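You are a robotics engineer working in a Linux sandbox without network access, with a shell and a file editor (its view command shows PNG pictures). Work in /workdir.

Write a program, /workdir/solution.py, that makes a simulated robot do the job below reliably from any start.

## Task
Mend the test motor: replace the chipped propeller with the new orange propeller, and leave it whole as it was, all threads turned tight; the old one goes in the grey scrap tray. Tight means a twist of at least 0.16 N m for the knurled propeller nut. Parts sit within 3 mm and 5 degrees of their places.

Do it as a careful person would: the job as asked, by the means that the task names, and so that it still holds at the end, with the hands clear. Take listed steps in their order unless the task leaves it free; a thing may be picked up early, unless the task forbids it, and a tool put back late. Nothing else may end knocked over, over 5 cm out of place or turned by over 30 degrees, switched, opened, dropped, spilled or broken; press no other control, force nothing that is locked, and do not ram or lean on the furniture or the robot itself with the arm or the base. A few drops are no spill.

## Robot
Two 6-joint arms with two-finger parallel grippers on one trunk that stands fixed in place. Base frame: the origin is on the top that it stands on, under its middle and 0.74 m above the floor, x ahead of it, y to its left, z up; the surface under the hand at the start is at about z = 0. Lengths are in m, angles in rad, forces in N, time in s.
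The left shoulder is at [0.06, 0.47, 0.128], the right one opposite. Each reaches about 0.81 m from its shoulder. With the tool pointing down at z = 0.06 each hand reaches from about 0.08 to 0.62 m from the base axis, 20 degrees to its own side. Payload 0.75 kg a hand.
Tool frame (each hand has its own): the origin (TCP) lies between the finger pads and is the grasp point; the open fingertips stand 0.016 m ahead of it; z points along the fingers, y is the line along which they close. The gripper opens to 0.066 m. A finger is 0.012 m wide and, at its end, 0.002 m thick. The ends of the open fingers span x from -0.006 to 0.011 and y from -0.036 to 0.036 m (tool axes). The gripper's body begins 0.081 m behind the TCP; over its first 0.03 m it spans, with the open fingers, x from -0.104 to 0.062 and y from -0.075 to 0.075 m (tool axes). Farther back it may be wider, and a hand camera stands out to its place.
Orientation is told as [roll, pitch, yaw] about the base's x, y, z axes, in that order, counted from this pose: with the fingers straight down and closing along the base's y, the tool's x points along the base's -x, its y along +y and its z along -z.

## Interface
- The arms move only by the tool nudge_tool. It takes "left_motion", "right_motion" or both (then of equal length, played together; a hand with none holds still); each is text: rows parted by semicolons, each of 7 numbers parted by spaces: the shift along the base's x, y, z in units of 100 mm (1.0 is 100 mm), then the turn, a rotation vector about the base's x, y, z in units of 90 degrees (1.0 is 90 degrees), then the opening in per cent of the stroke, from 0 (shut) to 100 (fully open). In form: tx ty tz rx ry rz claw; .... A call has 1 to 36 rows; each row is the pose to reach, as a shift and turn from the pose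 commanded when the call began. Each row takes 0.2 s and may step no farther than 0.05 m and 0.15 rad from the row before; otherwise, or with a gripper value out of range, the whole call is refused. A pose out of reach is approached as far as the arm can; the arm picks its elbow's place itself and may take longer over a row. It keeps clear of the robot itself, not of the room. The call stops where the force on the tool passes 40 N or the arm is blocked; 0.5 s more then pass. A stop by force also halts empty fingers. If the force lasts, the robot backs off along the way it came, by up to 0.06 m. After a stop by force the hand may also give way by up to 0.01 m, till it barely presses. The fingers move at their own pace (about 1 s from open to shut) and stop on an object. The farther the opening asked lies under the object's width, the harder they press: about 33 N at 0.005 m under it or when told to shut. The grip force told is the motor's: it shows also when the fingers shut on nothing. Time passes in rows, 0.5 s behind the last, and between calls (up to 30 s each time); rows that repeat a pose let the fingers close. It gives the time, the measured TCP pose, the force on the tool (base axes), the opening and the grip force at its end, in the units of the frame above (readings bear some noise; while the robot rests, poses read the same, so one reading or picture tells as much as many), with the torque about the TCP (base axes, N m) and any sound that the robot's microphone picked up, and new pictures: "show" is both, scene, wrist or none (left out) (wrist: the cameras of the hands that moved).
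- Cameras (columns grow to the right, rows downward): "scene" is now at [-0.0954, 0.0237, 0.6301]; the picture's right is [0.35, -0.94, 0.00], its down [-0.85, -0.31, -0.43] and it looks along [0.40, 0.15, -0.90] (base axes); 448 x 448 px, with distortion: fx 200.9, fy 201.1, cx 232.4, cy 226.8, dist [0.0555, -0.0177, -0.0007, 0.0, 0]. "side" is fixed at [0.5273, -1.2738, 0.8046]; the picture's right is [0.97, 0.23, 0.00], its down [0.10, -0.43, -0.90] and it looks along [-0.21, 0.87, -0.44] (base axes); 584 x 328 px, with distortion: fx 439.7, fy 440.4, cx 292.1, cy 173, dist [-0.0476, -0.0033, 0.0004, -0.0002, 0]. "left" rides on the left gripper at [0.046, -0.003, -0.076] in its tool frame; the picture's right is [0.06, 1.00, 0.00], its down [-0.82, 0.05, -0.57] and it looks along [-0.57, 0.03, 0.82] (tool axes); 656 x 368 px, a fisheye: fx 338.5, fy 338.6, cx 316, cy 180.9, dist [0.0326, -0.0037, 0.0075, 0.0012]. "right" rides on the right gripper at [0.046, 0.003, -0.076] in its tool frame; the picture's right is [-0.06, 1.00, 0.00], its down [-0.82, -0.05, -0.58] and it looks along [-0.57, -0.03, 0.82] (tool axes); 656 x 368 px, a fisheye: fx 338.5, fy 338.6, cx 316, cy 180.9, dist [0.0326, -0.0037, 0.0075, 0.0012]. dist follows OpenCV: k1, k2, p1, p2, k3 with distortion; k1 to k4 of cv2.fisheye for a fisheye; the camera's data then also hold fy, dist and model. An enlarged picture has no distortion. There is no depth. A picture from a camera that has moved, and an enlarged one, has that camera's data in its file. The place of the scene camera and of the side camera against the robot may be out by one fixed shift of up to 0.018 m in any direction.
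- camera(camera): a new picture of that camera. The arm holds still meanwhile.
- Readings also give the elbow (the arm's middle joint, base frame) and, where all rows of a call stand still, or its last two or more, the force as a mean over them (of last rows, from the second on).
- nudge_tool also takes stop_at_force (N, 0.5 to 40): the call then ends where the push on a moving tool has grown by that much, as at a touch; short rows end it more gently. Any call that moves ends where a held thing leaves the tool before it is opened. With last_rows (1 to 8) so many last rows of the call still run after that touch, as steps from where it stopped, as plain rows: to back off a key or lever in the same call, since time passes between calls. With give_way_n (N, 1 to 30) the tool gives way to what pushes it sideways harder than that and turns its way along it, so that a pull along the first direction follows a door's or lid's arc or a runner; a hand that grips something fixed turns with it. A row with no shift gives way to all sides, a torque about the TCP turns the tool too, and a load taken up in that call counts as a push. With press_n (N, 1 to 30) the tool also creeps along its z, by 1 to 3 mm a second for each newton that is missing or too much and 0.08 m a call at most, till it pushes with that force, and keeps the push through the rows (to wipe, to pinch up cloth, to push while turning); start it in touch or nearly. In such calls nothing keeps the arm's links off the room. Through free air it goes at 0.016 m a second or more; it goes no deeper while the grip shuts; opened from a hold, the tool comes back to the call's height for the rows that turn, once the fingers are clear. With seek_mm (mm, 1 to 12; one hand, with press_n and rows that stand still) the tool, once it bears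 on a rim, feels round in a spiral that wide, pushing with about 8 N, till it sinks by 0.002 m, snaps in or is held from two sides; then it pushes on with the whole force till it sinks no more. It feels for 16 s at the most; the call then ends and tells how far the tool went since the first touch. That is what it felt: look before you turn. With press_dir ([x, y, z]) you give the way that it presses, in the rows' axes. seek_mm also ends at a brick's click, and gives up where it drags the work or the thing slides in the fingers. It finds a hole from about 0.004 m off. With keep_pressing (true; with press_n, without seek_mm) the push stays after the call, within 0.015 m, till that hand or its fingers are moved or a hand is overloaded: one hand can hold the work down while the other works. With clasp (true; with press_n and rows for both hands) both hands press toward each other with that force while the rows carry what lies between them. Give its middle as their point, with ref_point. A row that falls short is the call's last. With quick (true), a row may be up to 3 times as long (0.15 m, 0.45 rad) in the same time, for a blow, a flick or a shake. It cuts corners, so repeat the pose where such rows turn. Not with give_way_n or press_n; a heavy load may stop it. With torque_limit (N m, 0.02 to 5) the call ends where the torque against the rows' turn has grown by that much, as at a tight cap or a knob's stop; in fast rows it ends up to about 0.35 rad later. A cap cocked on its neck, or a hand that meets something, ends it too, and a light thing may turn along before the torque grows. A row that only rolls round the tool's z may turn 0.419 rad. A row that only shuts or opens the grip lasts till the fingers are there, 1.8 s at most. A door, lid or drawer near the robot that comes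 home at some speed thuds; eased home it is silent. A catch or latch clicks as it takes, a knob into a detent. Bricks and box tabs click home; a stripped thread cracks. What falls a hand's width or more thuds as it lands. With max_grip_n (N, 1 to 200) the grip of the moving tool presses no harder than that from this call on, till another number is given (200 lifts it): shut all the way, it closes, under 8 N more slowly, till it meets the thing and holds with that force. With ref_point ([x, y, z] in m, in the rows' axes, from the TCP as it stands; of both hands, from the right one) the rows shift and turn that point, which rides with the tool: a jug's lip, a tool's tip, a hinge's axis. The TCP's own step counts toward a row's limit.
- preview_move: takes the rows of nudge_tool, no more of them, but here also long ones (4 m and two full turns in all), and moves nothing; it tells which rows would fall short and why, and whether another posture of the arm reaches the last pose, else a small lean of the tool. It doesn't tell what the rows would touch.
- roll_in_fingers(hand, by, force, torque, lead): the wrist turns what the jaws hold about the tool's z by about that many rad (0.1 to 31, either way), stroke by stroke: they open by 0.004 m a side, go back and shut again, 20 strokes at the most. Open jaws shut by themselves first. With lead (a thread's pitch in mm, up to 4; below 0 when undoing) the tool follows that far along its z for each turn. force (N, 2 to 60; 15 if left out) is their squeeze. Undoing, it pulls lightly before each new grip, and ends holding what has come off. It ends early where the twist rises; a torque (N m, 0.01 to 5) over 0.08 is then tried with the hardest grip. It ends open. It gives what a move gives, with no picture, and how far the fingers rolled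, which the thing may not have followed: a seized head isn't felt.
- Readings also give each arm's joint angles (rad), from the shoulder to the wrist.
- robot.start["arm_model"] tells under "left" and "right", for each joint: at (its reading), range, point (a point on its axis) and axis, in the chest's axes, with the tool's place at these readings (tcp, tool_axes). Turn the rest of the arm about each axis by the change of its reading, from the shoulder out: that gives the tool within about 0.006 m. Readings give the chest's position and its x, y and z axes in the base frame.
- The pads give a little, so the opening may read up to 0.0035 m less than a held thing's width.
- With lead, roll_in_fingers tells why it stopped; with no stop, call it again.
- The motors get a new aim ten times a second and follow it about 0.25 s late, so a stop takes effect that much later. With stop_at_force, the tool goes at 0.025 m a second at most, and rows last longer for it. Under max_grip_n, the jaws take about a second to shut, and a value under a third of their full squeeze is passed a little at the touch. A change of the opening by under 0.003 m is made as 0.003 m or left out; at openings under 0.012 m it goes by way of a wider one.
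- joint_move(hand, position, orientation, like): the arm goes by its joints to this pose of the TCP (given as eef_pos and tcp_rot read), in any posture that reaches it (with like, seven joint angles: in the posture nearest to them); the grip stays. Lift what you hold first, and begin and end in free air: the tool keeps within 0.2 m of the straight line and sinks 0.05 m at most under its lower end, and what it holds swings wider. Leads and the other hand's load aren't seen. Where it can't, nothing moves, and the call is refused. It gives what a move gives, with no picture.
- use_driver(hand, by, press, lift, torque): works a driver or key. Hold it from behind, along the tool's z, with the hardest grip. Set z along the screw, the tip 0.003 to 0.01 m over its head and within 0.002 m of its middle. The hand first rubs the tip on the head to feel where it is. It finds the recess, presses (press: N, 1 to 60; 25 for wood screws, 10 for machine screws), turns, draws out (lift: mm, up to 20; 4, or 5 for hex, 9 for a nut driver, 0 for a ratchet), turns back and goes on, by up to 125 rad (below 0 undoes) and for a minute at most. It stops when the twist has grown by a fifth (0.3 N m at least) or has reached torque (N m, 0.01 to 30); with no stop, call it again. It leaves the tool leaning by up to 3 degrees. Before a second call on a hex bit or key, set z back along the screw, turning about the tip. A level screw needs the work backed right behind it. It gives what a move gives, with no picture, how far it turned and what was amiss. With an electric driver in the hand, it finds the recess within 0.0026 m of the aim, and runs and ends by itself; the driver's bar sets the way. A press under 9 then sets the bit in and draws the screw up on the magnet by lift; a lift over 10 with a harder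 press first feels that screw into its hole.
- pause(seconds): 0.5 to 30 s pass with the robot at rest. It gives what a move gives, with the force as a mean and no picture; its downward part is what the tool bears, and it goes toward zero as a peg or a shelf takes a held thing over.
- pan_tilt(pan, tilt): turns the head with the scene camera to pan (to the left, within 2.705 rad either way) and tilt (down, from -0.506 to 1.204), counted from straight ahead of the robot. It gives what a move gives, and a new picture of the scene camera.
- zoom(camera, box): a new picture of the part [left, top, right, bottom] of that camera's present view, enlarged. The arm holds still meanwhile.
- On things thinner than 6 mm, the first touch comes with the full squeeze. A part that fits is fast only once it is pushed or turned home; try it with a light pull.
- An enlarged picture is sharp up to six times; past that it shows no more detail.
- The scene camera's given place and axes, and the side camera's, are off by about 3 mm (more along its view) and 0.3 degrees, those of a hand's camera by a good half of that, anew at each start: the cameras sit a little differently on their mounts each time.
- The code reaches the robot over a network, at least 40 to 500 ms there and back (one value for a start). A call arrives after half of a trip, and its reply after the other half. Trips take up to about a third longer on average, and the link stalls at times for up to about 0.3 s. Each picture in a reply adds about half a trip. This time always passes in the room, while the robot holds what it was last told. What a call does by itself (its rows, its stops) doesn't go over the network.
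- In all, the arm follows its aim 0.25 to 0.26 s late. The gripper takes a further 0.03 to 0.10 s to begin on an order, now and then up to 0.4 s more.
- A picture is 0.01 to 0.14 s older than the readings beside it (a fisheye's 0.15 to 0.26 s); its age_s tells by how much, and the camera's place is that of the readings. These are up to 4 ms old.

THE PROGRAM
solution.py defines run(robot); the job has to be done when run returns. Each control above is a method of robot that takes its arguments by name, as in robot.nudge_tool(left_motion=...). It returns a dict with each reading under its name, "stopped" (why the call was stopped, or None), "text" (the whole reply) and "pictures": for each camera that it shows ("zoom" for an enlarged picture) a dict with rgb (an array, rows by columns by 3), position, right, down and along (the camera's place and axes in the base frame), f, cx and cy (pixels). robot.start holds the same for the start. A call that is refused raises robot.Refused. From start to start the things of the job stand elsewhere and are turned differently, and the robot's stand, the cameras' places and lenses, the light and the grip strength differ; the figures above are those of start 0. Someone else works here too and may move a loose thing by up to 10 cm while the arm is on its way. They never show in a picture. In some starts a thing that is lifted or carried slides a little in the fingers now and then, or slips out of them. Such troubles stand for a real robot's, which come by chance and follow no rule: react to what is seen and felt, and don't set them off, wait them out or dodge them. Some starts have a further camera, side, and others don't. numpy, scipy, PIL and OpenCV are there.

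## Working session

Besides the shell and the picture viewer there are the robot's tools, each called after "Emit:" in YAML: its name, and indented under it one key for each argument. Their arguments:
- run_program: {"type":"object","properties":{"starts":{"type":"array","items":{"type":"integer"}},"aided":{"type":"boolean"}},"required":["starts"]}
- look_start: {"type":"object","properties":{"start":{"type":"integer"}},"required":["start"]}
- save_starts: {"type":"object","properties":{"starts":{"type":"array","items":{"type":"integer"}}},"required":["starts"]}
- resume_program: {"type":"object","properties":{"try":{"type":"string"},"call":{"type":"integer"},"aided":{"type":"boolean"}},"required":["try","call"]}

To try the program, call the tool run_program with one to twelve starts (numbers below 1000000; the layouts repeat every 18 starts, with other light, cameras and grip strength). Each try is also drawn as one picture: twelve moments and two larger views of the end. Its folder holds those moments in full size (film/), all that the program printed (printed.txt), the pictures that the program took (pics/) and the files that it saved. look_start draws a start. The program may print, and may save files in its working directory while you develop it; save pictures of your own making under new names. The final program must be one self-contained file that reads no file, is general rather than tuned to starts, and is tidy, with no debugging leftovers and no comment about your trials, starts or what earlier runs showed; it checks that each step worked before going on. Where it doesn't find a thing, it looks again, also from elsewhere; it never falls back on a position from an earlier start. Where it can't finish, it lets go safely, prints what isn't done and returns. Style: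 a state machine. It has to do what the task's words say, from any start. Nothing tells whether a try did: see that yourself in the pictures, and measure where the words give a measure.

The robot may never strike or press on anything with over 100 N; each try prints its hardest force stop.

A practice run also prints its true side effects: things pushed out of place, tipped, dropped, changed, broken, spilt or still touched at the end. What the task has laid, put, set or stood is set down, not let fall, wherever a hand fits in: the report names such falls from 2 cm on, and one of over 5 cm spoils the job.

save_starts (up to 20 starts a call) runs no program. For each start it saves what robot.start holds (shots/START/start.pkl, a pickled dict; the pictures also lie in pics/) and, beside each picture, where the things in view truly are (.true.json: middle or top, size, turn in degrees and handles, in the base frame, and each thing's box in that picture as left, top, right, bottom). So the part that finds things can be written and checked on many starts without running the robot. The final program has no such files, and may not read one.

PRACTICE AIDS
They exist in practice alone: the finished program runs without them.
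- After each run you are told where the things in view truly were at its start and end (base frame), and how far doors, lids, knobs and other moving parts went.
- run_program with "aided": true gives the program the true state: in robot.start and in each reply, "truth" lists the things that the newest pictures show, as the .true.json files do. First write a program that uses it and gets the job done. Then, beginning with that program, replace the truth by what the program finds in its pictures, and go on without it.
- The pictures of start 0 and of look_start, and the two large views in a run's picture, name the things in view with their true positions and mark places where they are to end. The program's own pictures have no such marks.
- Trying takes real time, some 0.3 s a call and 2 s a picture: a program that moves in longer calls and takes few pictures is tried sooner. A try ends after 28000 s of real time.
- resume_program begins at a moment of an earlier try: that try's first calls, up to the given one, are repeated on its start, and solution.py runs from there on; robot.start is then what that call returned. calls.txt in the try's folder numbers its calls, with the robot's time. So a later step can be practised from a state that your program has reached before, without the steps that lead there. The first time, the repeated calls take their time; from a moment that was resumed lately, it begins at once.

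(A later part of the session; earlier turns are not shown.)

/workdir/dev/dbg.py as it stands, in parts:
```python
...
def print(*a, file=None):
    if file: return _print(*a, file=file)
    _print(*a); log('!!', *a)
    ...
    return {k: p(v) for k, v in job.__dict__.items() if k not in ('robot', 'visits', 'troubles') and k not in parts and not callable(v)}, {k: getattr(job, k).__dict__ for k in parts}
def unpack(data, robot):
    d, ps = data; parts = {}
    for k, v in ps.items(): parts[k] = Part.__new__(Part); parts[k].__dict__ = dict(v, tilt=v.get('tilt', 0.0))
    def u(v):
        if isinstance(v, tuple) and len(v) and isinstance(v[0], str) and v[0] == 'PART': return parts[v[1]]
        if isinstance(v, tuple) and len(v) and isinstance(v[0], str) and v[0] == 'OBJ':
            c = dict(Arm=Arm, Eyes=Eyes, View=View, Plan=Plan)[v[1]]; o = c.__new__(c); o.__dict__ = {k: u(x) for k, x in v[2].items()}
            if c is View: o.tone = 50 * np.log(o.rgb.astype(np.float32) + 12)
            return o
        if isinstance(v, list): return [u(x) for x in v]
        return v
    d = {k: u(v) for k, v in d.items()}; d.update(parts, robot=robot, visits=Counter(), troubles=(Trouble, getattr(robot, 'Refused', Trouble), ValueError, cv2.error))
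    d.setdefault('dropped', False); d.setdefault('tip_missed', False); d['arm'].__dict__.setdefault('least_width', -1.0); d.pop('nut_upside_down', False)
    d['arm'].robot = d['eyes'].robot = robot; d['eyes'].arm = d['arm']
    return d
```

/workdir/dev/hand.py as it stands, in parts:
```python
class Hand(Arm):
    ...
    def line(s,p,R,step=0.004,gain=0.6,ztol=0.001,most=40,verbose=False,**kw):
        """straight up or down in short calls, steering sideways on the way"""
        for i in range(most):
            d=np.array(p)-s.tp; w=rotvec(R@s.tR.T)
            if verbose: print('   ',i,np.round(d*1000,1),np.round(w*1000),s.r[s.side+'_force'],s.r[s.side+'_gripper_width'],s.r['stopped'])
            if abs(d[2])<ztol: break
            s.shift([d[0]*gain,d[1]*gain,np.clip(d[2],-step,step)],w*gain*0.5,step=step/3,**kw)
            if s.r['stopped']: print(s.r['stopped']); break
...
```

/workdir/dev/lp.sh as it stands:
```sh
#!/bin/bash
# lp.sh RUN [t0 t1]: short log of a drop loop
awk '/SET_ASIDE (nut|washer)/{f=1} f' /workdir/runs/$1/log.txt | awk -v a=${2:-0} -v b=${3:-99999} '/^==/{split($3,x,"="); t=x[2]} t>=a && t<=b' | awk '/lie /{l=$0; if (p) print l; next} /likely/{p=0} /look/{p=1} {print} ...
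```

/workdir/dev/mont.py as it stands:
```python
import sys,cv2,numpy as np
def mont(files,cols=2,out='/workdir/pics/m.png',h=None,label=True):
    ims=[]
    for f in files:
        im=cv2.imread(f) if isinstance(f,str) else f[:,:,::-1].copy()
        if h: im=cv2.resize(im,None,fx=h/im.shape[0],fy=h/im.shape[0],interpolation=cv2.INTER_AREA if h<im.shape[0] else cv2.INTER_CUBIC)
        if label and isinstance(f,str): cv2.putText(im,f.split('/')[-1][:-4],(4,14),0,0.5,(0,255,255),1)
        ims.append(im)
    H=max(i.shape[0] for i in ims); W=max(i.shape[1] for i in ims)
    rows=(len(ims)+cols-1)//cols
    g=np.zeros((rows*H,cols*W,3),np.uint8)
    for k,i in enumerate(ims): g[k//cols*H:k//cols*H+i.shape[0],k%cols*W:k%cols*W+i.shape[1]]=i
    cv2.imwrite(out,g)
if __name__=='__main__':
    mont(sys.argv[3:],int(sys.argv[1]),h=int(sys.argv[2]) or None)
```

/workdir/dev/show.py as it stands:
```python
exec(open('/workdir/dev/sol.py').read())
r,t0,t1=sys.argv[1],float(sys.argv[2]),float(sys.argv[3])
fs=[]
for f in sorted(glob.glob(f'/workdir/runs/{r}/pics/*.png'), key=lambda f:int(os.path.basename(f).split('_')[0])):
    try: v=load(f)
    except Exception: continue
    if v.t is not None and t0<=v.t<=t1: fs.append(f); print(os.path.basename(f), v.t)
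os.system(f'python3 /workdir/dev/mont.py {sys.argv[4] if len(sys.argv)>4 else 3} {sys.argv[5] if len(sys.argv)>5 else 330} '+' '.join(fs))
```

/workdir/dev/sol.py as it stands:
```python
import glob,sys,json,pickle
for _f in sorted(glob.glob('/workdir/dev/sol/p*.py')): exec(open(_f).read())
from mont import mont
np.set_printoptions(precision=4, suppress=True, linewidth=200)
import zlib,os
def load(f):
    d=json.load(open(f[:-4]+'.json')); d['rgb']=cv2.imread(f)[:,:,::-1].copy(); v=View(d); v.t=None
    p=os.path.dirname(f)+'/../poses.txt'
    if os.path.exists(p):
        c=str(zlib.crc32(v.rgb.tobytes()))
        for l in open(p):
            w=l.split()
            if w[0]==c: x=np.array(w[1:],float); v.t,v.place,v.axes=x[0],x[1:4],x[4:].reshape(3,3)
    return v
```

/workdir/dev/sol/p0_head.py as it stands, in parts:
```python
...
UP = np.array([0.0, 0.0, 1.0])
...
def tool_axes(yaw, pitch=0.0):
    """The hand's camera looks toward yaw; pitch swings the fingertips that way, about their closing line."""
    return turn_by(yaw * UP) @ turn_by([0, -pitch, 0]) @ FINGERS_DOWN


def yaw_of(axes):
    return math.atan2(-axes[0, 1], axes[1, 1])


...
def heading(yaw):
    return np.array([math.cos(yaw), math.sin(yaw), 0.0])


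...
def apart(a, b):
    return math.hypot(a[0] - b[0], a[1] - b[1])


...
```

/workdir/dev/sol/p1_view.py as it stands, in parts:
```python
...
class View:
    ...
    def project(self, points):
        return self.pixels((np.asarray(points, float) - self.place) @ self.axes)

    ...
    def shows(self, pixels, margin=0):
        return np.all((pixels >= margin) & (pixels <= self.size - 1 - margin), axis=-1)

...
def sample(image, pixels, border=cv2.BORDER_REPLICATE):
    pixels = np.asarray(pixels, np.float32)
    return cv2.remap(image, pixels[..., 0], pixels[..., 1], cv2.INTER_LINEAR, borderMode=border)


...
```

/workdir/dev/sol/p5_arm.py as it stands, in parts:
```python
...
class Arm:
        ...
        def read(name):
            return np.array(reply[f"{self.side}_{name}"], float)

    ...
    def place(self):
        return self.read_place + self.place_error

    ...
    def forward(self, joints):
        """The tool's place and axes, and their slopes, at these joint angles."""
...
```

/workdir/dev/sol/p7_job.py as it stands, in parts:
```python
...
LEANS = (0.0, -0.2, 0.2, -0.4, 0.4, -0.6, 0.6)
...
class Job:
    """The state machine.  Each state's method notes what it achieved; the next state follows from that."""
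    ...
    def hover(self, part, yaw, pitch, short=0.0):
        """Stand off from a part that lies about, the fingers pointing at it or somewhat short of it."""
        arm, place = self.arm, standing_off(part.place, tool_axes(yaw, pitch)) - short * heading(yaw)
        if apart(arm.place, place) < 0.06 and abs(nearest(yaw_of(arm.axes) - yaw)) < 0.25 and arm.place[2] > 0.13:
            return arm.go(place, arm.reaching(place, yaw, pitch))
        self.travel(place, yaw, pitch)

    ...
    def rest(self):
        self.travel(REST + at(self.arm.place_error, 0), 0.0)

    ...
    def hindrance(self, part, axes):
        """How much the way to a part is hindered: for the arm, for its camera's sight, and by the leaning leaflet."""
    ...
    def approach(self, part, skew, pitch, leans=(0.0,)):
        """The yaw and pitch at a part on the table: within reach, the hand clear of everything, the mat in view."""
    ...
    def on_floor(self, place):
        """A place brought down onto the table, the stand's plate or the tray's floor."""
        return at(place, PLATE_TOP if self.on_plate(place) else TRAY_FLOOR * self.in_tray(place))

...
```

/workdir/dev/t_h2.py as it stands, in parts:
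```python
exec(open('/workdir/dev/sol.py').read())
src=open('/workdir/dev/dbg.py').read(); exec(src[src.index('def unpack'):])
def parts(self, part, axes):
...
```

```bash
cd /workdir/dev; for s in 10 12 11; do echo; ./lp.sh 060_start$s | cut -c1-150 | head -48; done
```

```text
== 6 t=218.3 SET_ASIDE nut [knurlnut [342. 115. 135.] 30 0]
!! SET_ASIDE (nut): DROPPED
== 7 t=231.5 SEARCH nut [knurlnut [370. 156. 19.] 36 0]
 likely [([272. , 313.8, 0. ])]
 approach [272. 313.8 0. ] [292.5 0. ]
 likely [([386.1, 152.2, 12. ]), ([386.3, 152.3, 12. ]), ([386.9, 152.4, 12. ]), ([389.7, 146.7, 12. ])]
!! While looking for the nut: the hand cannot get at that place
!! While looking for the nut: the hand cannot get at that place
 likely [([390.4, 156. , 12. ]), ([386.5, 151.2, 12. ])]
 likely [([383.9, 154. , 12. ]), ([386.6, 151.3, 12. ])]
 likely [([386.7, 151.2, 12. ]), ([388.4, 149.5, 12. ])]
 AFTER_SEARCH 1 365.9 (365.9, ([370., 156., 19.]), 36, 0) stand [361. 112. 0.]
!! SEARCH (nut): it cannot be found
== 8 t=365.9 SEARCH nut [knurlnut [370. 156. 19.] 36 0]
 likely [([272. , 313.8, 0. ])]
 approach [272. 313.8 0. ] [22.5 0. ]
 STOP 398.1 nudge_tool stopped in row 7 (left hand): the arm was blocked; the commanded pose is now the measured one
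!! While looking for the nut: a move was stopped (stopped in row 7 (left hand): the arm was blocked; the commanded pose is now the measured one)
 likely [([387.2, 151.8, 12. ]), ([387.2, 151.9, 12. ]), ([386.8, 152.1, 12. ]), ([384.1, 150.2, 12. ])]
!! While looking for the nut: the hand cannot get at that place
 likely [([388.5, 156.9, 12. ]), ([386.9, 151. , 12. ])]
 likely [([386.9, 151.2, 12. ])]
 likely [([386.5, 151.2, 12. ]), ([390.9, 150.8, 12. ])]
 AFTER_SEARCH 1 518.7 (518.7, ([370., 156., 19.]), 36, 0) stand [361. 112. 0.]

== 6 t=197.0 SET_ASIDE nut [knurlnut [375. 141. 136.] 11 0]
!! SET_ASIDE (nut): DROPPED
== 7 t=209.3 SEARCH nut [knurlnut [58. 32. 13.] -168 90]
 likely [([77.5, 27.3, 0. ]), ([77.1, 27.3, 0. ])]
 approach [77.5 27.3 0. ] [11.2 0. ]
 STOP 252.5 nudge_tool stopped in row 5 (left hand): the arm was blocked (upper arm on something outside); the commanded pose is now the measured one
!! While looking for the nut: a move was stopped (stopped in row 5 (left hand): the arm was blocked (upper arm on something outside); the commanded po
 likely [([77.2, 26.5, 0. ])]
 AFTER_SEARCH 1 345.6 (345.6, ([58., 32., 13.]), -168, 90) stand [392. 136. 0.]
!! SEARCH (nut): it cannot be found
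== 8 t=345.6 SEARCH nut [knurlnut [58. 32. 13.] -168 90]
 likely [([77.2, 26.7, 0. ]), ([76.8, 26.7, 0. ])]
 approach [77.2 26.7 0. ] [11.2 0. ]
 STOP 394.3 nudge_tool stopped in row 5 (left hand): the arm was blocked (upper arm on something outside); the commanded pose is now the measured one
!! While looking for the nut: a move was stopped (stopped in row 5 (left hand): the arm was blocked (upper arm on something outside); the commanded po
 AFTER_SEARCH 1 487.9 (487.9, ([58., 32., 13.]), -168, 90) stand [392. 136. 0.]

== 6 t=194.5 SET_ASIDE nut [knurlnut [343. 160. 134.] 43 0]
!! SET_ASIDE (nut): DROPPED
== 7 t=206.7 SEARCH nut [knurlnut [357. 215. 25.] 29 90]
 likely [([368.2, 205.9, 12. ]), ([379.4, 210.5, 12. ])]
 approach [368.2 205.9 12. ] [ 56.2 -22.9]
 approach [374.2 210.3 12. ] [412.7 -34.4]
 AFTER_SEARCH 1 237.0 (237.0, ([357., 215., 25.]), 29, 90) stand [361. 156. 0.]
== 8 t=237.0 PICK_UP nut [knurlnut [357. 215. 25.] 29 90]
 approach [374.2 210.3 12. ] [412.7 -34.4]
 approach [373.8 209.9 12. ] [412.1 -34.4]
== 9 t=255.3 LAY_FLAT nut [knurlnut [393. 259. 173.] 53 91]
== 10 t=281.3 PICK_UP nut [knurlnut [250. 262. 13.] -157 90]
 approach [271. 260. 0.] [377.8 0. ]
 approach [267. 257.2 0. ] [291.2 11.5]
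== 11 t=307.8 LAY_FLAT nut [knurlnut [242. 282. 172.] -158 90]
== 12 t=334.7 PICK_UP nut [knurlnut [246. 262. 7.] 170 180]
 approach [271. 260. 0.] [375.9 0. ]
 approach [262.8 257.5 0. ] [364.7 0. ]
== 13 t=360.9 SET_ASIDE nut [knurlnut [246. 262. 171.] 171 180]
!! SET_ASIDE (nut): DROPPED
== 14 t=374.9 SEARCH nut [knurlnut [335. 72. 13.] -63 90]
 likely [([353.5, 67.6, 0. ]), ([357.4, 69.7, 0. ])]
 approach [353.5 67.6 0. ] [443.4 34.4]
!! While looking for the nut: a place is out of reach
 likely [([353.4, 68. , 0. ])]
 likely [([352.8, 69.3, 0. ]), ([354.9, 71.8, 0. ])]
 AFTER_SEARCH 2 492.3 (492.3, ([335., 72., 13.]), -63, 90) stand [361. 156. 0.]
!! SEARCH (nut): it cannot be found
== 15 t=492.3 SEARCH nut [knurlnut [335. 72. 13.] -63 90]
 likely [([350.7, 67.4, 0. ]), ([345.1, 67.1, 0. ])]
 approach [350.7 67.4 0. ] [263.4 -11.5]
 approach [351.9 67.4 0. ] [262.6 -11.5]
 AFTER_SEARCH 2 550.5 (550.5, ([335., 72., 13.]), -63, 90) stand [361. 156. 0.]
== 16 t=550.5 PICK_UP nut [knurlnut [335. 72. 13.] -63 90]
 approach [351.9 67.4 0. ] [262.6 -11.5]
 approach [351.5 67.4 -0. ] [261.7 -11.5]
!! PICK_UP (nut): the fingers met something
== 17 t=571.4 PICK_UP nut [knurlnut [335. 72. 13.] -63 90]
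 approach [351.5 67.4 -0. ] [85.4 22.9]
 approach [351.4 67.8 0. ] [261.8 -11.5]
!! PICK_UP (nut): the fingers met something
== 18 t=618.2 PICK_UP nut [knurlnut [335. 72. 13.] -63 90]
 approach [351.4 67.8 0. ] [262.8 -11.5]
 approach [351.8 67.4 0. ] [261.8 -11.5]
!! PICK_UP (nut): the fingers met something
== 19 t=663.9 PICK_UP nut [knurlnut [335. 72. 13.] -63 90]
 approach [351.8 67.4 0. ] [364.1 34.4]
 approach [352.2 68.4 0. ] [366.1 34.4]
```

```bash
cd /workdir/dev; awk '/^== 16/,/^== 17/' ../runs/060_start11/log.txt | cut -c1-150; awk '/^== 8/,/STOP/' ../runs/060_start10/log.txt | tail -8 | cut -c1-150; grep -B3 -A1 "398.1 s" ../runs/060_start10/calls.txt;  python3 show.py 060_start11 550 570 3 400
```

```text
== 16 t=550.5 PICK_UP nut [motorsta [344. 160.  61.] -71 0] [orangpro [367. 332.   6.] -1 0] [whitecon [353. 406.  24.] 102 0] [chipppro [338. 168.  8
    approach [351.9  67.4   0. ] [262.6 -11.5]
    creep [-0.3  1.3 -0.4]
    look 553.3 True [21.3 -2.3 -0.3] [ 1.9 -0.6  0.7] tcp [352.3  66.7 149.1]
    find nut [352.7  58.2  14. ] d [ 0.8 -9.2 -0. ] 0.35
    blades 24.8 0.2
    lie nut [351.5  67.4  -0. ] 25 93 0.84
    approach [351.5  67.4  -0. ] [261.7 -11.5]
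    creep [ 0.6  0.6 -0.7]
    look 558.7 True [21.7 -1.1  0.3] [ 1.8 -0.5  0.5] tcp [352.4  64.5  55.4]
    find nut [348.5  65.3  14. ] d [-3.1 -2.1 -0. ] 0.34
    blades -2.2 0.0
    lie nut [352.   67.2  -0. ] 29 92 0.83
    settle 560.5 [-1.  -0.5  1. ]
    slide 567.5 False [-0.1  0.6 -1.5] z 28.7 F [  4.6 -10.2  12.2]
!! PICK_UP (nut): the fingers met something
== 17 t=571.4 PICK_UP nut [motorsta [344. 160.  61.] -71 0] [orangpro [367. 332.   6.] -1 0] [whitecon [353. 406.  24.] 102 0] [chipppro [338. 168.  8
    blades 181.6 0.15
    blades 12.6 0.16
    blades 20.6 0.16
    blades 86.8 0.07
    blades -18.0 0.0
    likely [array([272. , 313.8,   0. ])]
    approach [272.  313.8   0. ] [22.5  0. ]
      STOP 398.1 nudge_tool stopped in row 7 (left hand): the arm was blocked; the commanded pose is now the measured one
204 384.1 s nudge_tool
205 388.5 s nudge_tool
206 388.7 s zoom
207 398.1 s nudge_tool
208 399.1 s joint_move
378_left.png 553.3
382_left.png 558.7
383_zoom.png 558.7
```

View /workdir/pics/m.png

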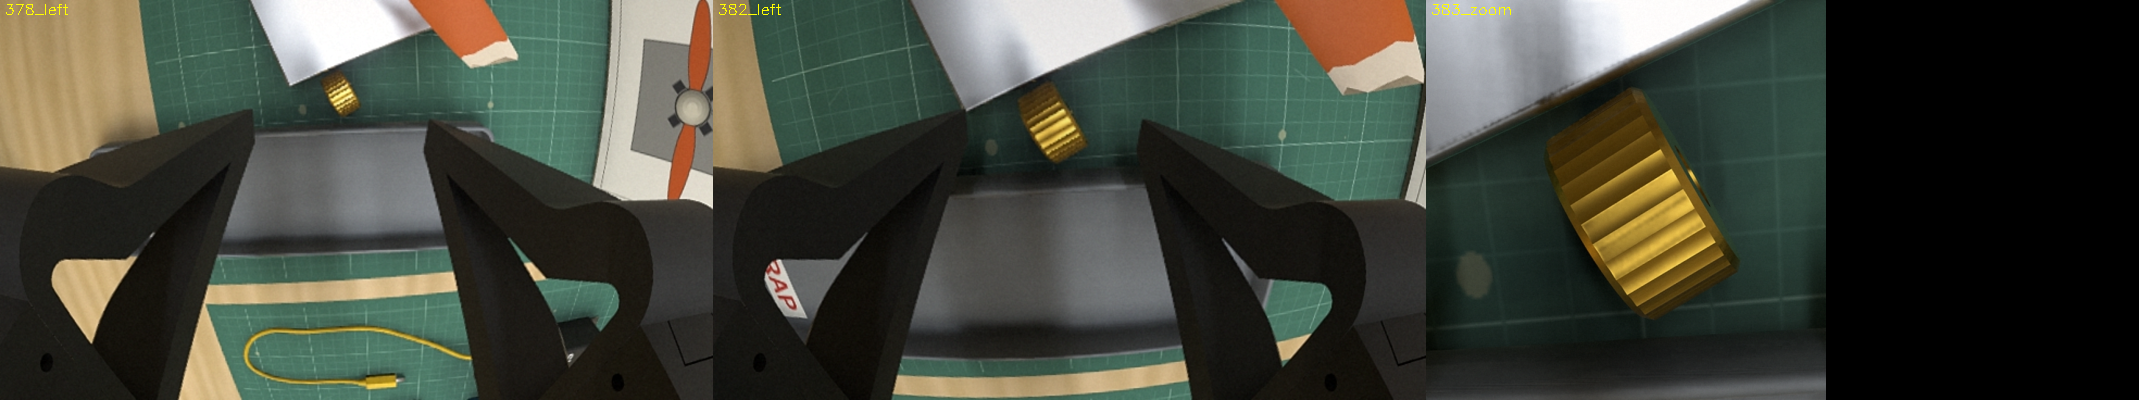

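```bash
cd /workdir/dev; sed -n 1,12p ../runs/060_start10/calls.txt | cut -c1-200; ls ../runs/060_start10 | head -20; cat t_reg.py | head -30; ls ../runs/060_start10/film
```

```text
1 1.2 s pause
2 5.1 s nudge_tool
3 6.0 s joint_move
4 7.2 s nudge_tool
5 9.5 s nudge_tool
6 10.8 s pan_tilt
7 11.1 s zoom
8 16.8 s nudge_tool
9 18.0 s pause
10 18.2 s camera
11 23.3 s nudge_tool
12 24.5 s nudge_tool
calls.txt
film
film.png
log.txt
pics
poses.txt
printed.txt
solution.py
state1.pkl
state2.pkl
state3.pkl
state4.pkl
state5.pkl
state6.pkl
state7.pkl
state8.pkl
exec(open('/workdir/dev/sol.py').read())
import re,time,collections
for r in sys.argv[1:]:
    r=os.path.basename(r)
    txt=open(f'../runs/{r}/log.txt').read()
    mat=np.array(re.findall(r'[-\d.]+',re.findall(r'mat \[(.*)\]',txt)[1]),float).reshape(2,2)/1000
    on=lambda x,y:(x>mat[0,0])&(x<mat[1,0])&(y>mat[0,1])&(y<mat[1,1])
    prev=None; rows=[]
    for f in sorted(glob.glob(f'../runs/{r}/pics/*_left.png'), key=lambda f:int(os.path.basename(f).split('_')[0])):
        v=load(f)
        if v.t is None: continue
        d=json.load(open(f[:-4]+'.json')); d['rgb']=v.rgb; raw=View(d)
        err=(v.place-raw.place, v.axes@raw.axes.T)
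        if prev:
            p,a=v.place,v.axes
            v.place,v.axes=raw.place+prev[0],prev[1]@raw.axes
            lines=grid_lines(v); n=len(list(grid_patches(v,lines,on,36)))
            p0,a0=v.place,v.axes
            sh=[match_line_places(v,lines,on) for _ in range(3)][-1]
            rows.append((v.t,n,sh,(p-p0)[2]*1000,np.degrees(np.linalg.norm(turn_of(a@a0.T))),(v.place-p)[2]*1000,np.degrees(np.linalg.norm(turn_of(a@v.axes.T)))))
        prev=err
    R=np.array(rows); print(r,len(R),'patches min/med',R[:,1].min(),np.median(R[:,1]),'|dz| 90%',np.percentile(abs(R[:,3]),90).round(1),'dang 90%',np.percentile(R[:,4],90).round(2))
    for x in R[(abs(R[:,3])>2)|(R[:,4]>1.5)|(R[:,2]<0.8)|(abs(R[:,5])>0.6)|(R[:,6]>0.3)]: print('     t %.1f n %d share %.2f | step dz %.1f ang %.1f | direct-full dz %.1f ang %.2f'%tuple(x))
00_0s.png
01_23s.png
02_48s.png
03_73s.png
04_100s.png
05_127s.png
06_169s.png
07_214s.png
08_273s.png
09_349s.png
10_450s.png
11_525s.png
```

```bash
cd /workdir/dev; cat > jobl.py <<'E'
exec(open('/workdir/dev/sol.py').read())
_d=open('/workdir/dev/dbg.py').read()
exec(_d[_d.index('def unpack'):])
def loadjob(run,n):
    job=Job.__new__(Job); job.__dict__=unpack(pickle.load(open(f'/workdir/runs/{run}/state{n}.pkl','rb')),None); return job
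E
cat > t_blk.py <<'E'
exec(open('jobl.py').read())
job=loadjob('060_start10',8); arm=job.arm
def show(aims,*a,**k):
    for q in aims: print(q, arm.forward(q)[0], round(np.degrees(yaw_of(arm.forward(q)[1]))))
    arm.joints=aims[-1]; arm.aim=aims[-1]; p,a,_=arm.forward(aims[-1]); arm.read_place,arm.read_axes=p,a
    print()
arm.follow=show
print(arm.ranges)
job.rest()
job.nut.place=np.array([0.272,0.3138,0])
job.hover(job.nut,math.radians(22.5),0,0.03)
E
python3 t_blk.py | tail -32
```

```text
[[-3.0543 -1.8151  0.0349 -3.0543 -1.8326 -3.0543]
 [ 3.0543  1.2217  3.1067  3.0543  2.1991  3.0543]]
[ 0.8138  0.1032  1.3971 -0.0002  1.611  -0.4711] [0.3314 0.1825 0.2419] -74
[ 0.7893  0.0411  1.4598 -0.0008  1.6212 -0.3886] [0.3241 0.2038 0.2467] -67
[ 0.7624 -0.0188  1.5159 -0.0014  1.6272 -0.3084] [0.3179 0.2239 0.2516] -61
[ 0.7326 -0.0768  1.5659 -0.002   1.6374 -0.2311] [0.3117 0.2439 0.2565] -55
[ 0.6996 -0.1328  1.6102 -0.0027  1.6513 -0.157 ] [0.3055 0.2639 0.2616] -49
[ 0.6628 -0.1868  1.6489 -0.0033  1.6687 -0.0866] [0.2993 0.2839 0.2668] -43
[ 0.6219 -0.2385  1.6823 -0.0041  1.6893 -0.0205] [0.293  0.3038 0.272 ] -37
[ 0.576  -0.2879  1.7104 -0.0049  1.7126  0.0407] [0.2868 0.3237 0.2773] -31
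[ 0.5246 -0.3344  1.7332 -0.0057  1.7382  0.0964] [0.2805 0.3436 0.2826] -24
[ 0.4669 -0.3777  1.7509 -0.0068  1.7658  0.1457] [0.2743 0.3634 0.2881] -18
[ 0.4021 -0.4174  1.7634 -0.0079  1.7947  0.1878] [0.268  0.3832 0.2936] -12
[ 0.3294 -0.4528  1.7707 -0.0093  1.8243  0.222 ] [0.2617 0.4029 0.2993] -6
[ 0.2484 -0.4832  1.7728 -0.0108  1.8539  0.2477] [0.2554 0.4226 0.305 ] 0

[ 0.3308 -0.5141  1.8408 -0.0073  1.7953  0.3867] [0.2489 0.4066 0.2914] 3
[ 0.4103 -0.5163  1.8998 -0.0055  1.741   0.5214] [0.2454 0.3905 0.2745] 6
[ 0.4872 -0.4837  1.9531 -0.0038  1.6849  0.6535] [0.245  0.3728 0.252 ] 10
[ 0.5608 -0.4711  2.0007 -0.002   1.6271  0.7823] [0.241  0.3568 0.2351] 13
[ 0.6306 -0.451   2.0424 -0.0003  1.5676  0.9073] [0.237  0.3408 0.2182] 16
[ 0.6962 -0.4238  2.0783  0.0013  1.5068  1.0281] [0.2331 0.325  0.2013] 19
[ 0.7574 -0.3895  2.1081  0.0028  1.445   1.1446] [0.2292 0.3092 0.1844] 22

[ 0.7525 -0.3775  2.1598  0.0007  1.3819  1.1376] [0.2303 0.3103 0.1663] 22
[ 0.7519 -0.3656  2.2067 -0.0001  1.3222  1.1361] [0.2302 0.3108 0.1498] 22
```

```bash
cd /workdir/runs; grep -H "blocked" 0[3-6]*/printed.txt | cut -c1-200; cd ../dev; cat > t_map.py <<'E'
exec(open('jobl.py').read())
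import time
run=sys.argv[1]; job=loadjob(run,7); print(job.stand, np.degrees(job.blade_yaw), np.degrees(job.stance))
nut=job.nut; nut.tilt=0; nut.yaw=0
def mapit():
    for u in np.arange(0.1,-0.101,-0.0125):
        row=''
        for w in np.arange(0.1,-0.101,-0.0125):
            p=job.stand+u*heading(job.blade_yaw)+w*heading(job.blade_yaw+math.pi/2)
            if apart(p,job.stand)<0.033: row+=' o'; continue
            nut.place=job.on_floor(p)
            try:
                y,pt=job.approach(nut,0,job.stance[1],LEANS); c=job.hindrance(nut,tool_axes(y,pt)); row+=' '+str(min(9,int(c)))
            except Trouble: row+=' X'
        print(row)
t=time.time(); mapit(); print(time.time()-t)
job.on_motor=[]; mapit()
E
python3 t_map.py 060_start10
```

```text
055_start158/printed.txt:TURN_OVER (washer): a move was stopped (stopped in row 10 (left hand): the arm was blocked (upper arm on something outside); the commanded pose is now the measured one)
055_start163/printed.txt:TURN_OVER (washer): a move was stopped (stopped in row 12 (left hand): the arm was blocked (upper arm on something outside); the commanded pose is now the measured one)
060_start10/printed.txt:While looking for the nut: a move was stopped (stopped in row 7 (left hand): the arm was blocked; the commanded pose is now the measured one)
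060_start12/printed.txt:While looking for the nut: a move was stopped (stopped in row 5 (left hand): the arm was blocked (upper arm on something outside); the commanded pose is now the measured one)
060_start12/printed.txt:While looking for the nut: a move was stopped (stopped in row 5 (left hand): the arm was blocked (upper arm on something outside); the commanded pose is now the measured one)
[0.3605 0.1118 0.    ] 113.98963850755142 [111.1248   0.    ]
 0 0 0 0 1 0 1 0 0 0 0 0 0 0 0 0 0
 0 0 1 1 1 1 1 1 0 0 0 0 0 1 0 0 0
 0 0 0 0 2 5 6 3 4 4 4 4 0 0 0 0 0
 0 0 0 0 0 0 0 4 X 4 0 0 0 0 0 0 0
 0 0 1 0 0 0 4 4 X 4 2 1 0 0 1 1 0
 0 0 1 0 2 6 X 5 X 4 X 3 1 0 3 1 0
 0 0 1 0 X X X o o o X X 6 1 4 2 0
 0 0 1 X X X o o o o o X X X 3 2 2
 0 0 1 X X X o o o o o X X X 3 2 2
 0 0 1 X X X o o o o o X X X 3 2 2
 0 0 1 1 6 X X o o o X X X 2 3 2 2
 0 0 1 0 1 3 X 4 X 5 X 7 5 2 3 2 2
 0 0 0 0 0 0 2 4 X 3 6 X 4 1 2 2 2
 0 0 1 1 1 0 0 4 X 3 1 1 1 1 2 2 2
 1 1 2 3 2 5 6 6 6 X 8 6 6 2 2 2 2
 3 2 3 2 3 2 1 3 3 3 5 5 4 2 2 2 2
 0 1 1 2 3 1 0 0 0 0 1 1 1 1 2 2 2
110.27525901794434
 0 0 0 0 0 0 0 0 0 0 0 0 0 0 0 0 0
 0 0 0 0 0 0 0 0 0 0 0 0 0 0 0 0 0
 0 0 0 0 0 0 0 0 0 0 0 0 0 0 0 0 0
 0 0 0 0 0 0 0 0 0 0 0 0 0 0 0 0 0
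 0 0 1 0 0 0 0 0 0 0 0 0 0 0 1 1 0
 0 0 1 0 0 0 1 2 3 2 1 0 0 0 3 1 0
 0 0 1 1 X X X o o o X X 5 1 4 2 0
 0 0 1 X X X o o o o o X X X 3 2 2
 0 0 1 X X X o o o o o X X X 3 2 2
 0 0 1 X X X o o o o o X X X 3 2 2
 0 0 1 1 5 X X o o o X X X 2 3 2 2
 0 0 1 0 0 0 1 3 4 4 4 2 2 1 3 2 2
 0 0 0 0 0 0 0 0 0 1 1 1 1 1 2 2 2
 0 0 0 0 0 0 0 0 0 0 0 0 1 1 2 2 2
 1 1 1 1 0 1 1 0 0 1 1 2 2 2 2 2 2
 3 2 3 2 1 0 0 1 0 0 0 1 1 1 1 2 2
 0 1 1 2 2 1 0 0 0 0 0 0 1 1 1 2 2
```

```bash
cd /workdir/dev; cat > t_knob.py <<'E'
exec(open('jobl.py').read())
def red(rgb):
    r,g,b=cv2.split(cv2.GaussianBlur(rgb.astype(np.float32),(0,0),0.7)+4)
    return ((r>2.0*g)&(g<1.25*b)&(r>60)).astype(np.float32)
for run in sys.argv[1:]:
    run=os.path.basename(run)
    job=loadjob(run,2)
    vs=[load(f) for f in sorted(glob.glob(f'/workdir/runs/{run}/pics/*.png'), key=lambda f:int(os.path.basename(f).split('_')[0]))[:12] if 'zoom' in f or 'left' in f]
    vs=[v for v in vs if v.t is not None][:2]
    U,W,Z=np.meshgrid(np.arange(-0.02,0.02,0.002),np.arange(-0.09,0.09,0.002),np.arange(0.02,0.08,0.002),indexing='ij')
    P=job.stand+U[...,None]*heading(job.blade_yaw)+W[...,None]*heading(job.blade_yaw+math.pi/2)+Z[...,None]*UP
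    s=1
    for v in vs: s=s*sample(red(v.rgb),v.project(P.reshape(len(U),-1,3))).reshape(U.shape)
    s=s*(abs(W)>0.03)
    out=[]
    for v in vs:
        out.append([round(float(sample(red(v.rgb),v.project(job.stand+k*0.056*heading(job.blade_yaw+math.pi/2)+0.06*UP+np.mgrid[-2:3,-2:3,0:1].reshape(3,-1).T*0.003)[None]).mean()),2) for k in (1,-1)])
    print(run,round(math.degrees(job.blade_yaw)),[round(float((x*s).sum()/(s.sum()+1e-9)),4) for x in (U,W,Z)],round(s.sum()),out)
E
python3 t_knob.py ../runs/058_start* ../runs/060_start*
```

```text
058_start2 136 [0.0, 0.0, 0.0] 0 [[0.0, 0.0], [0.0, 0.39]]
058_start5 98 [0.0, 0.0, 0.0] 0 [[0.04, 0.0], [0.0, 0.11]]
058_start6 73 [0.0, 0.0, 0.0] 0 [[0.0, 0.0], [0.0, 0.2]]
058_start7 155 [0.0063, -0.0649, 0.0459] 1 [[0.0, 0.0], [0.0, 0.28]]
058_start8 116 [0.0, 0.0, 0.0] 0 [[0.0, 0.0], [0.0, 0.18]]
058_start9 82 [0.0, 0.0, 0.0] 0 [[0.0, 0.0], [0.0, 0.28]]
060_start10 114 [0.0, 0.0, 0.0] 0 [[0.0, 0.0], [0.0, 0.03]]
060_start11 109 [0.0, 0.0, 0.0] 0 [[0.06, 0.0], [0.0, 0.38]]
060_start12 88 [0.0, 0.0, 0.0] 0 [[0.0, 0.0], [0.0, 0.3]]
060_start13 83 [0.0, 0.0, 0.0] 0 [[0.0, 0.0], [0.0, 0.33]]
060_start14 70 [0.0, 0.0, 0.0] 0 [[0.0, 0.0], [0.0, 0.16]]
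060_start15 113 [0.0, 0.0, 0.0] 0 [[0.0, 0.0], [0.0, 0.24]]
060_start5 98 [0.0, 0.0, 0.0] 0 [[0.02, 0.0], [0.0, 0.12]]
060_start7 155 [0.0058, -0.0652, 0.0461] 1 [[0.0, 0.0], [0.0, 0.26]]
```

```bash
cd /workdir/dev; cat > t_knob2.py <<'E'
exec(open('jobl.py').read())
def red(rgb):
    r,g,b=cv2.split(cv2.GaussianBlur(rgb.astype(np.float32),(0,0),0.7)+4)
    return ((r>2.0*g)&(g<1.25*b)&(r>60)).astype(np.float32)
run='060_start10'
job=loadjob(run,7)
vs=[load(f) for f in sorted(glob.glob(f'/workdir/runs/{run}/pics/*.png'), key=lambda f:int(os.path.basename(f).split('_')[0])) if 'zoom' in f or 'left' in f]
vs=[v for v in vs if v.t is not None]
U,W,Z=np.meshgrid(np.arange(-0.02,0.02,0.002),np.arange(-0.09,-0.03,0.002),np.arange(0.02,0.08,0.002),indexing='ij')
P=job.stand+U[...,None]*heading(job.blade_yaw)+W[...,None]*heading(job.blade_yaw+math.pi/2)+Z[...,None]*UP
s=0
for v in vs:
    px=v.project(P.reshape(len(U),-1,3)); s=s+(sample(red(v.rgb),px)*v.shows(px)).reshape(U.shape)
k=s>0.8*s.max(); print(s.max(),len(vs),[(x[k].min().round(3),x[k].max().round(3)) for x in (U,W,Z)])
ims=[]
for v in vs:
    if v.t>231 and v.model=='fisheye' or (v.t>231 and v.t<300 and v.place[2]>0.5):
        c=v.project(job.stand+0.03*UP)
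        if v.shows(c,40):
            im=cv2.getRectSubPix(v.rgb,(220,220),tuple(map(float,c))); ims.append(cv2.resize(im,(440,440),interpolation=cv2.INTER_CUBIC))
ims=(ims+[ims[0]*0]*8)[:8]
cv2.imwrite('/workdir/pics/m.png',np.vstack([np.hstack(ims[:4]),np.hstack(ims[4:])])[:,:,::-1])
E
python3 t_knob2.py
```

```text
15.869141 59 [(np.float64(-0.0), np.float64(0.004)), (np.float64(-0.06), np.float64(-0.054)), (np.float64(0.042), np.float64(0.06))]
```

View /workdir/pics/m.png

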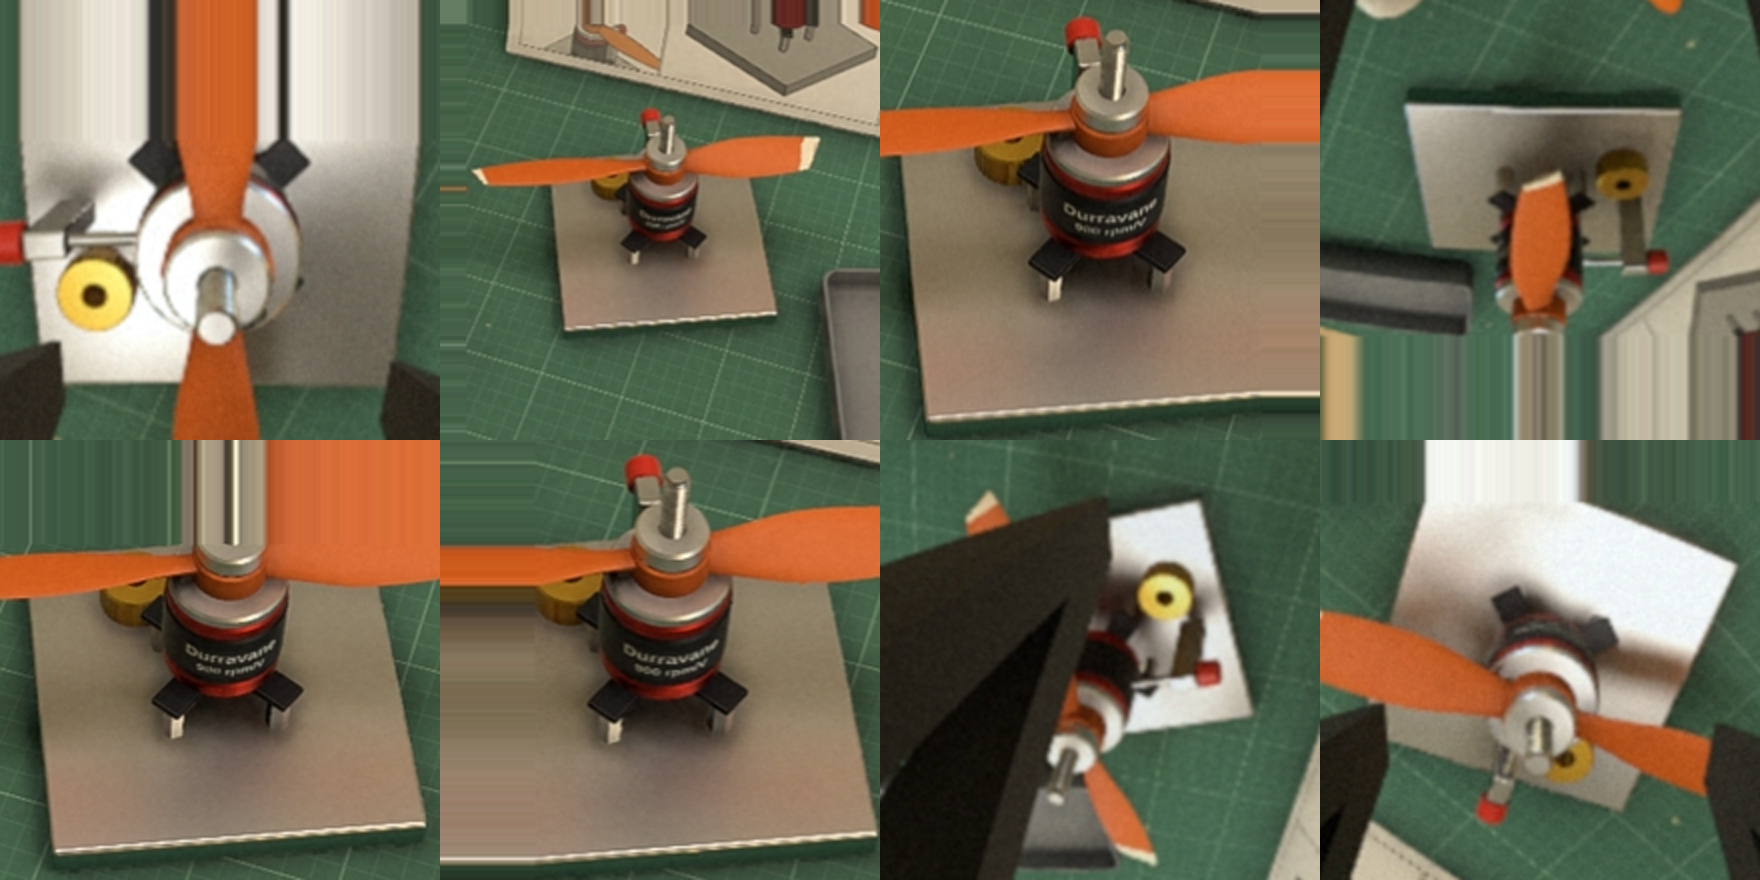

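```bash
cd /workdir/dev; cat > t_knob3.py <<'E'
exec(open('jobl.py').read())
run='060_start10'
job=loadjob(run,7)
vs=[load(f) for f in sorted(glob.glob(f'/workdir/runs/{run}/pics/*.png'), key=lambda f:int(os.path.basename(f).split('_')[0])) if 'zoom' in f or 'left' in f]
vs=[v for v in vs if v.t is not None]
s,y=job.stand,job.blade_yaw
B=[(s,y+k*math.pi/4,(0.0205,0.0205,0.02,0.077)) for k in (0,)]+[(s,y+k*math.pi/4,(0.036,0.006,0.012,0.032)) for k in (1,-1)]+[(s+0.04*heading(y-math.pi/2),y-math.pi/2,(0.024,0.006,0.012,0.066))]
ims=[]
for v in vs:
    if v.t>231 and v.model=='fisheye' or (v.t>231 and v.t<300 and v.place[2]>0.5):
        c=v.project(job.stand+0.03*UP)
        if v.shows(c,40):
            im=cv2.getRectSubPix(v.rgb,(220,220),tuple(map(float,c))); im=cv2.resize(im,(660,660),interpolation=cv2.INTER_CUBIC)
            for p,yw,(a,b,z0,z1) in B:
                C={(i,j,k):p+i*a*heading(yw)+j*b*heading(yw+math.pi/2)+(z0,z1)[k]*UP for i in (-1,1) for j in (-1,1) for k in (0,1)}
                for m in C:
                    for n in C:
                        if sum(x!=z for x,z in zip(m,n))==1:
                            q=(v.project(np.array([C[m],C[n]]))-c+109.5)*3+1
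                            cv2.line(im,tuple(map(int,q[0])),tuple(map(int,q[1])),(0,255,255),1)
            ims.append(im)
ims=[ims[i] for i in (0,2,3,6,7,8)]
cv2.imwrite('/workdir/pics/m.png',np.vstack([np.hstack(ims[:3]),np.hstack(ims[3:])])[:,:,::-1])
E
python3 t_knob3.py
```

```text
(no output)
```

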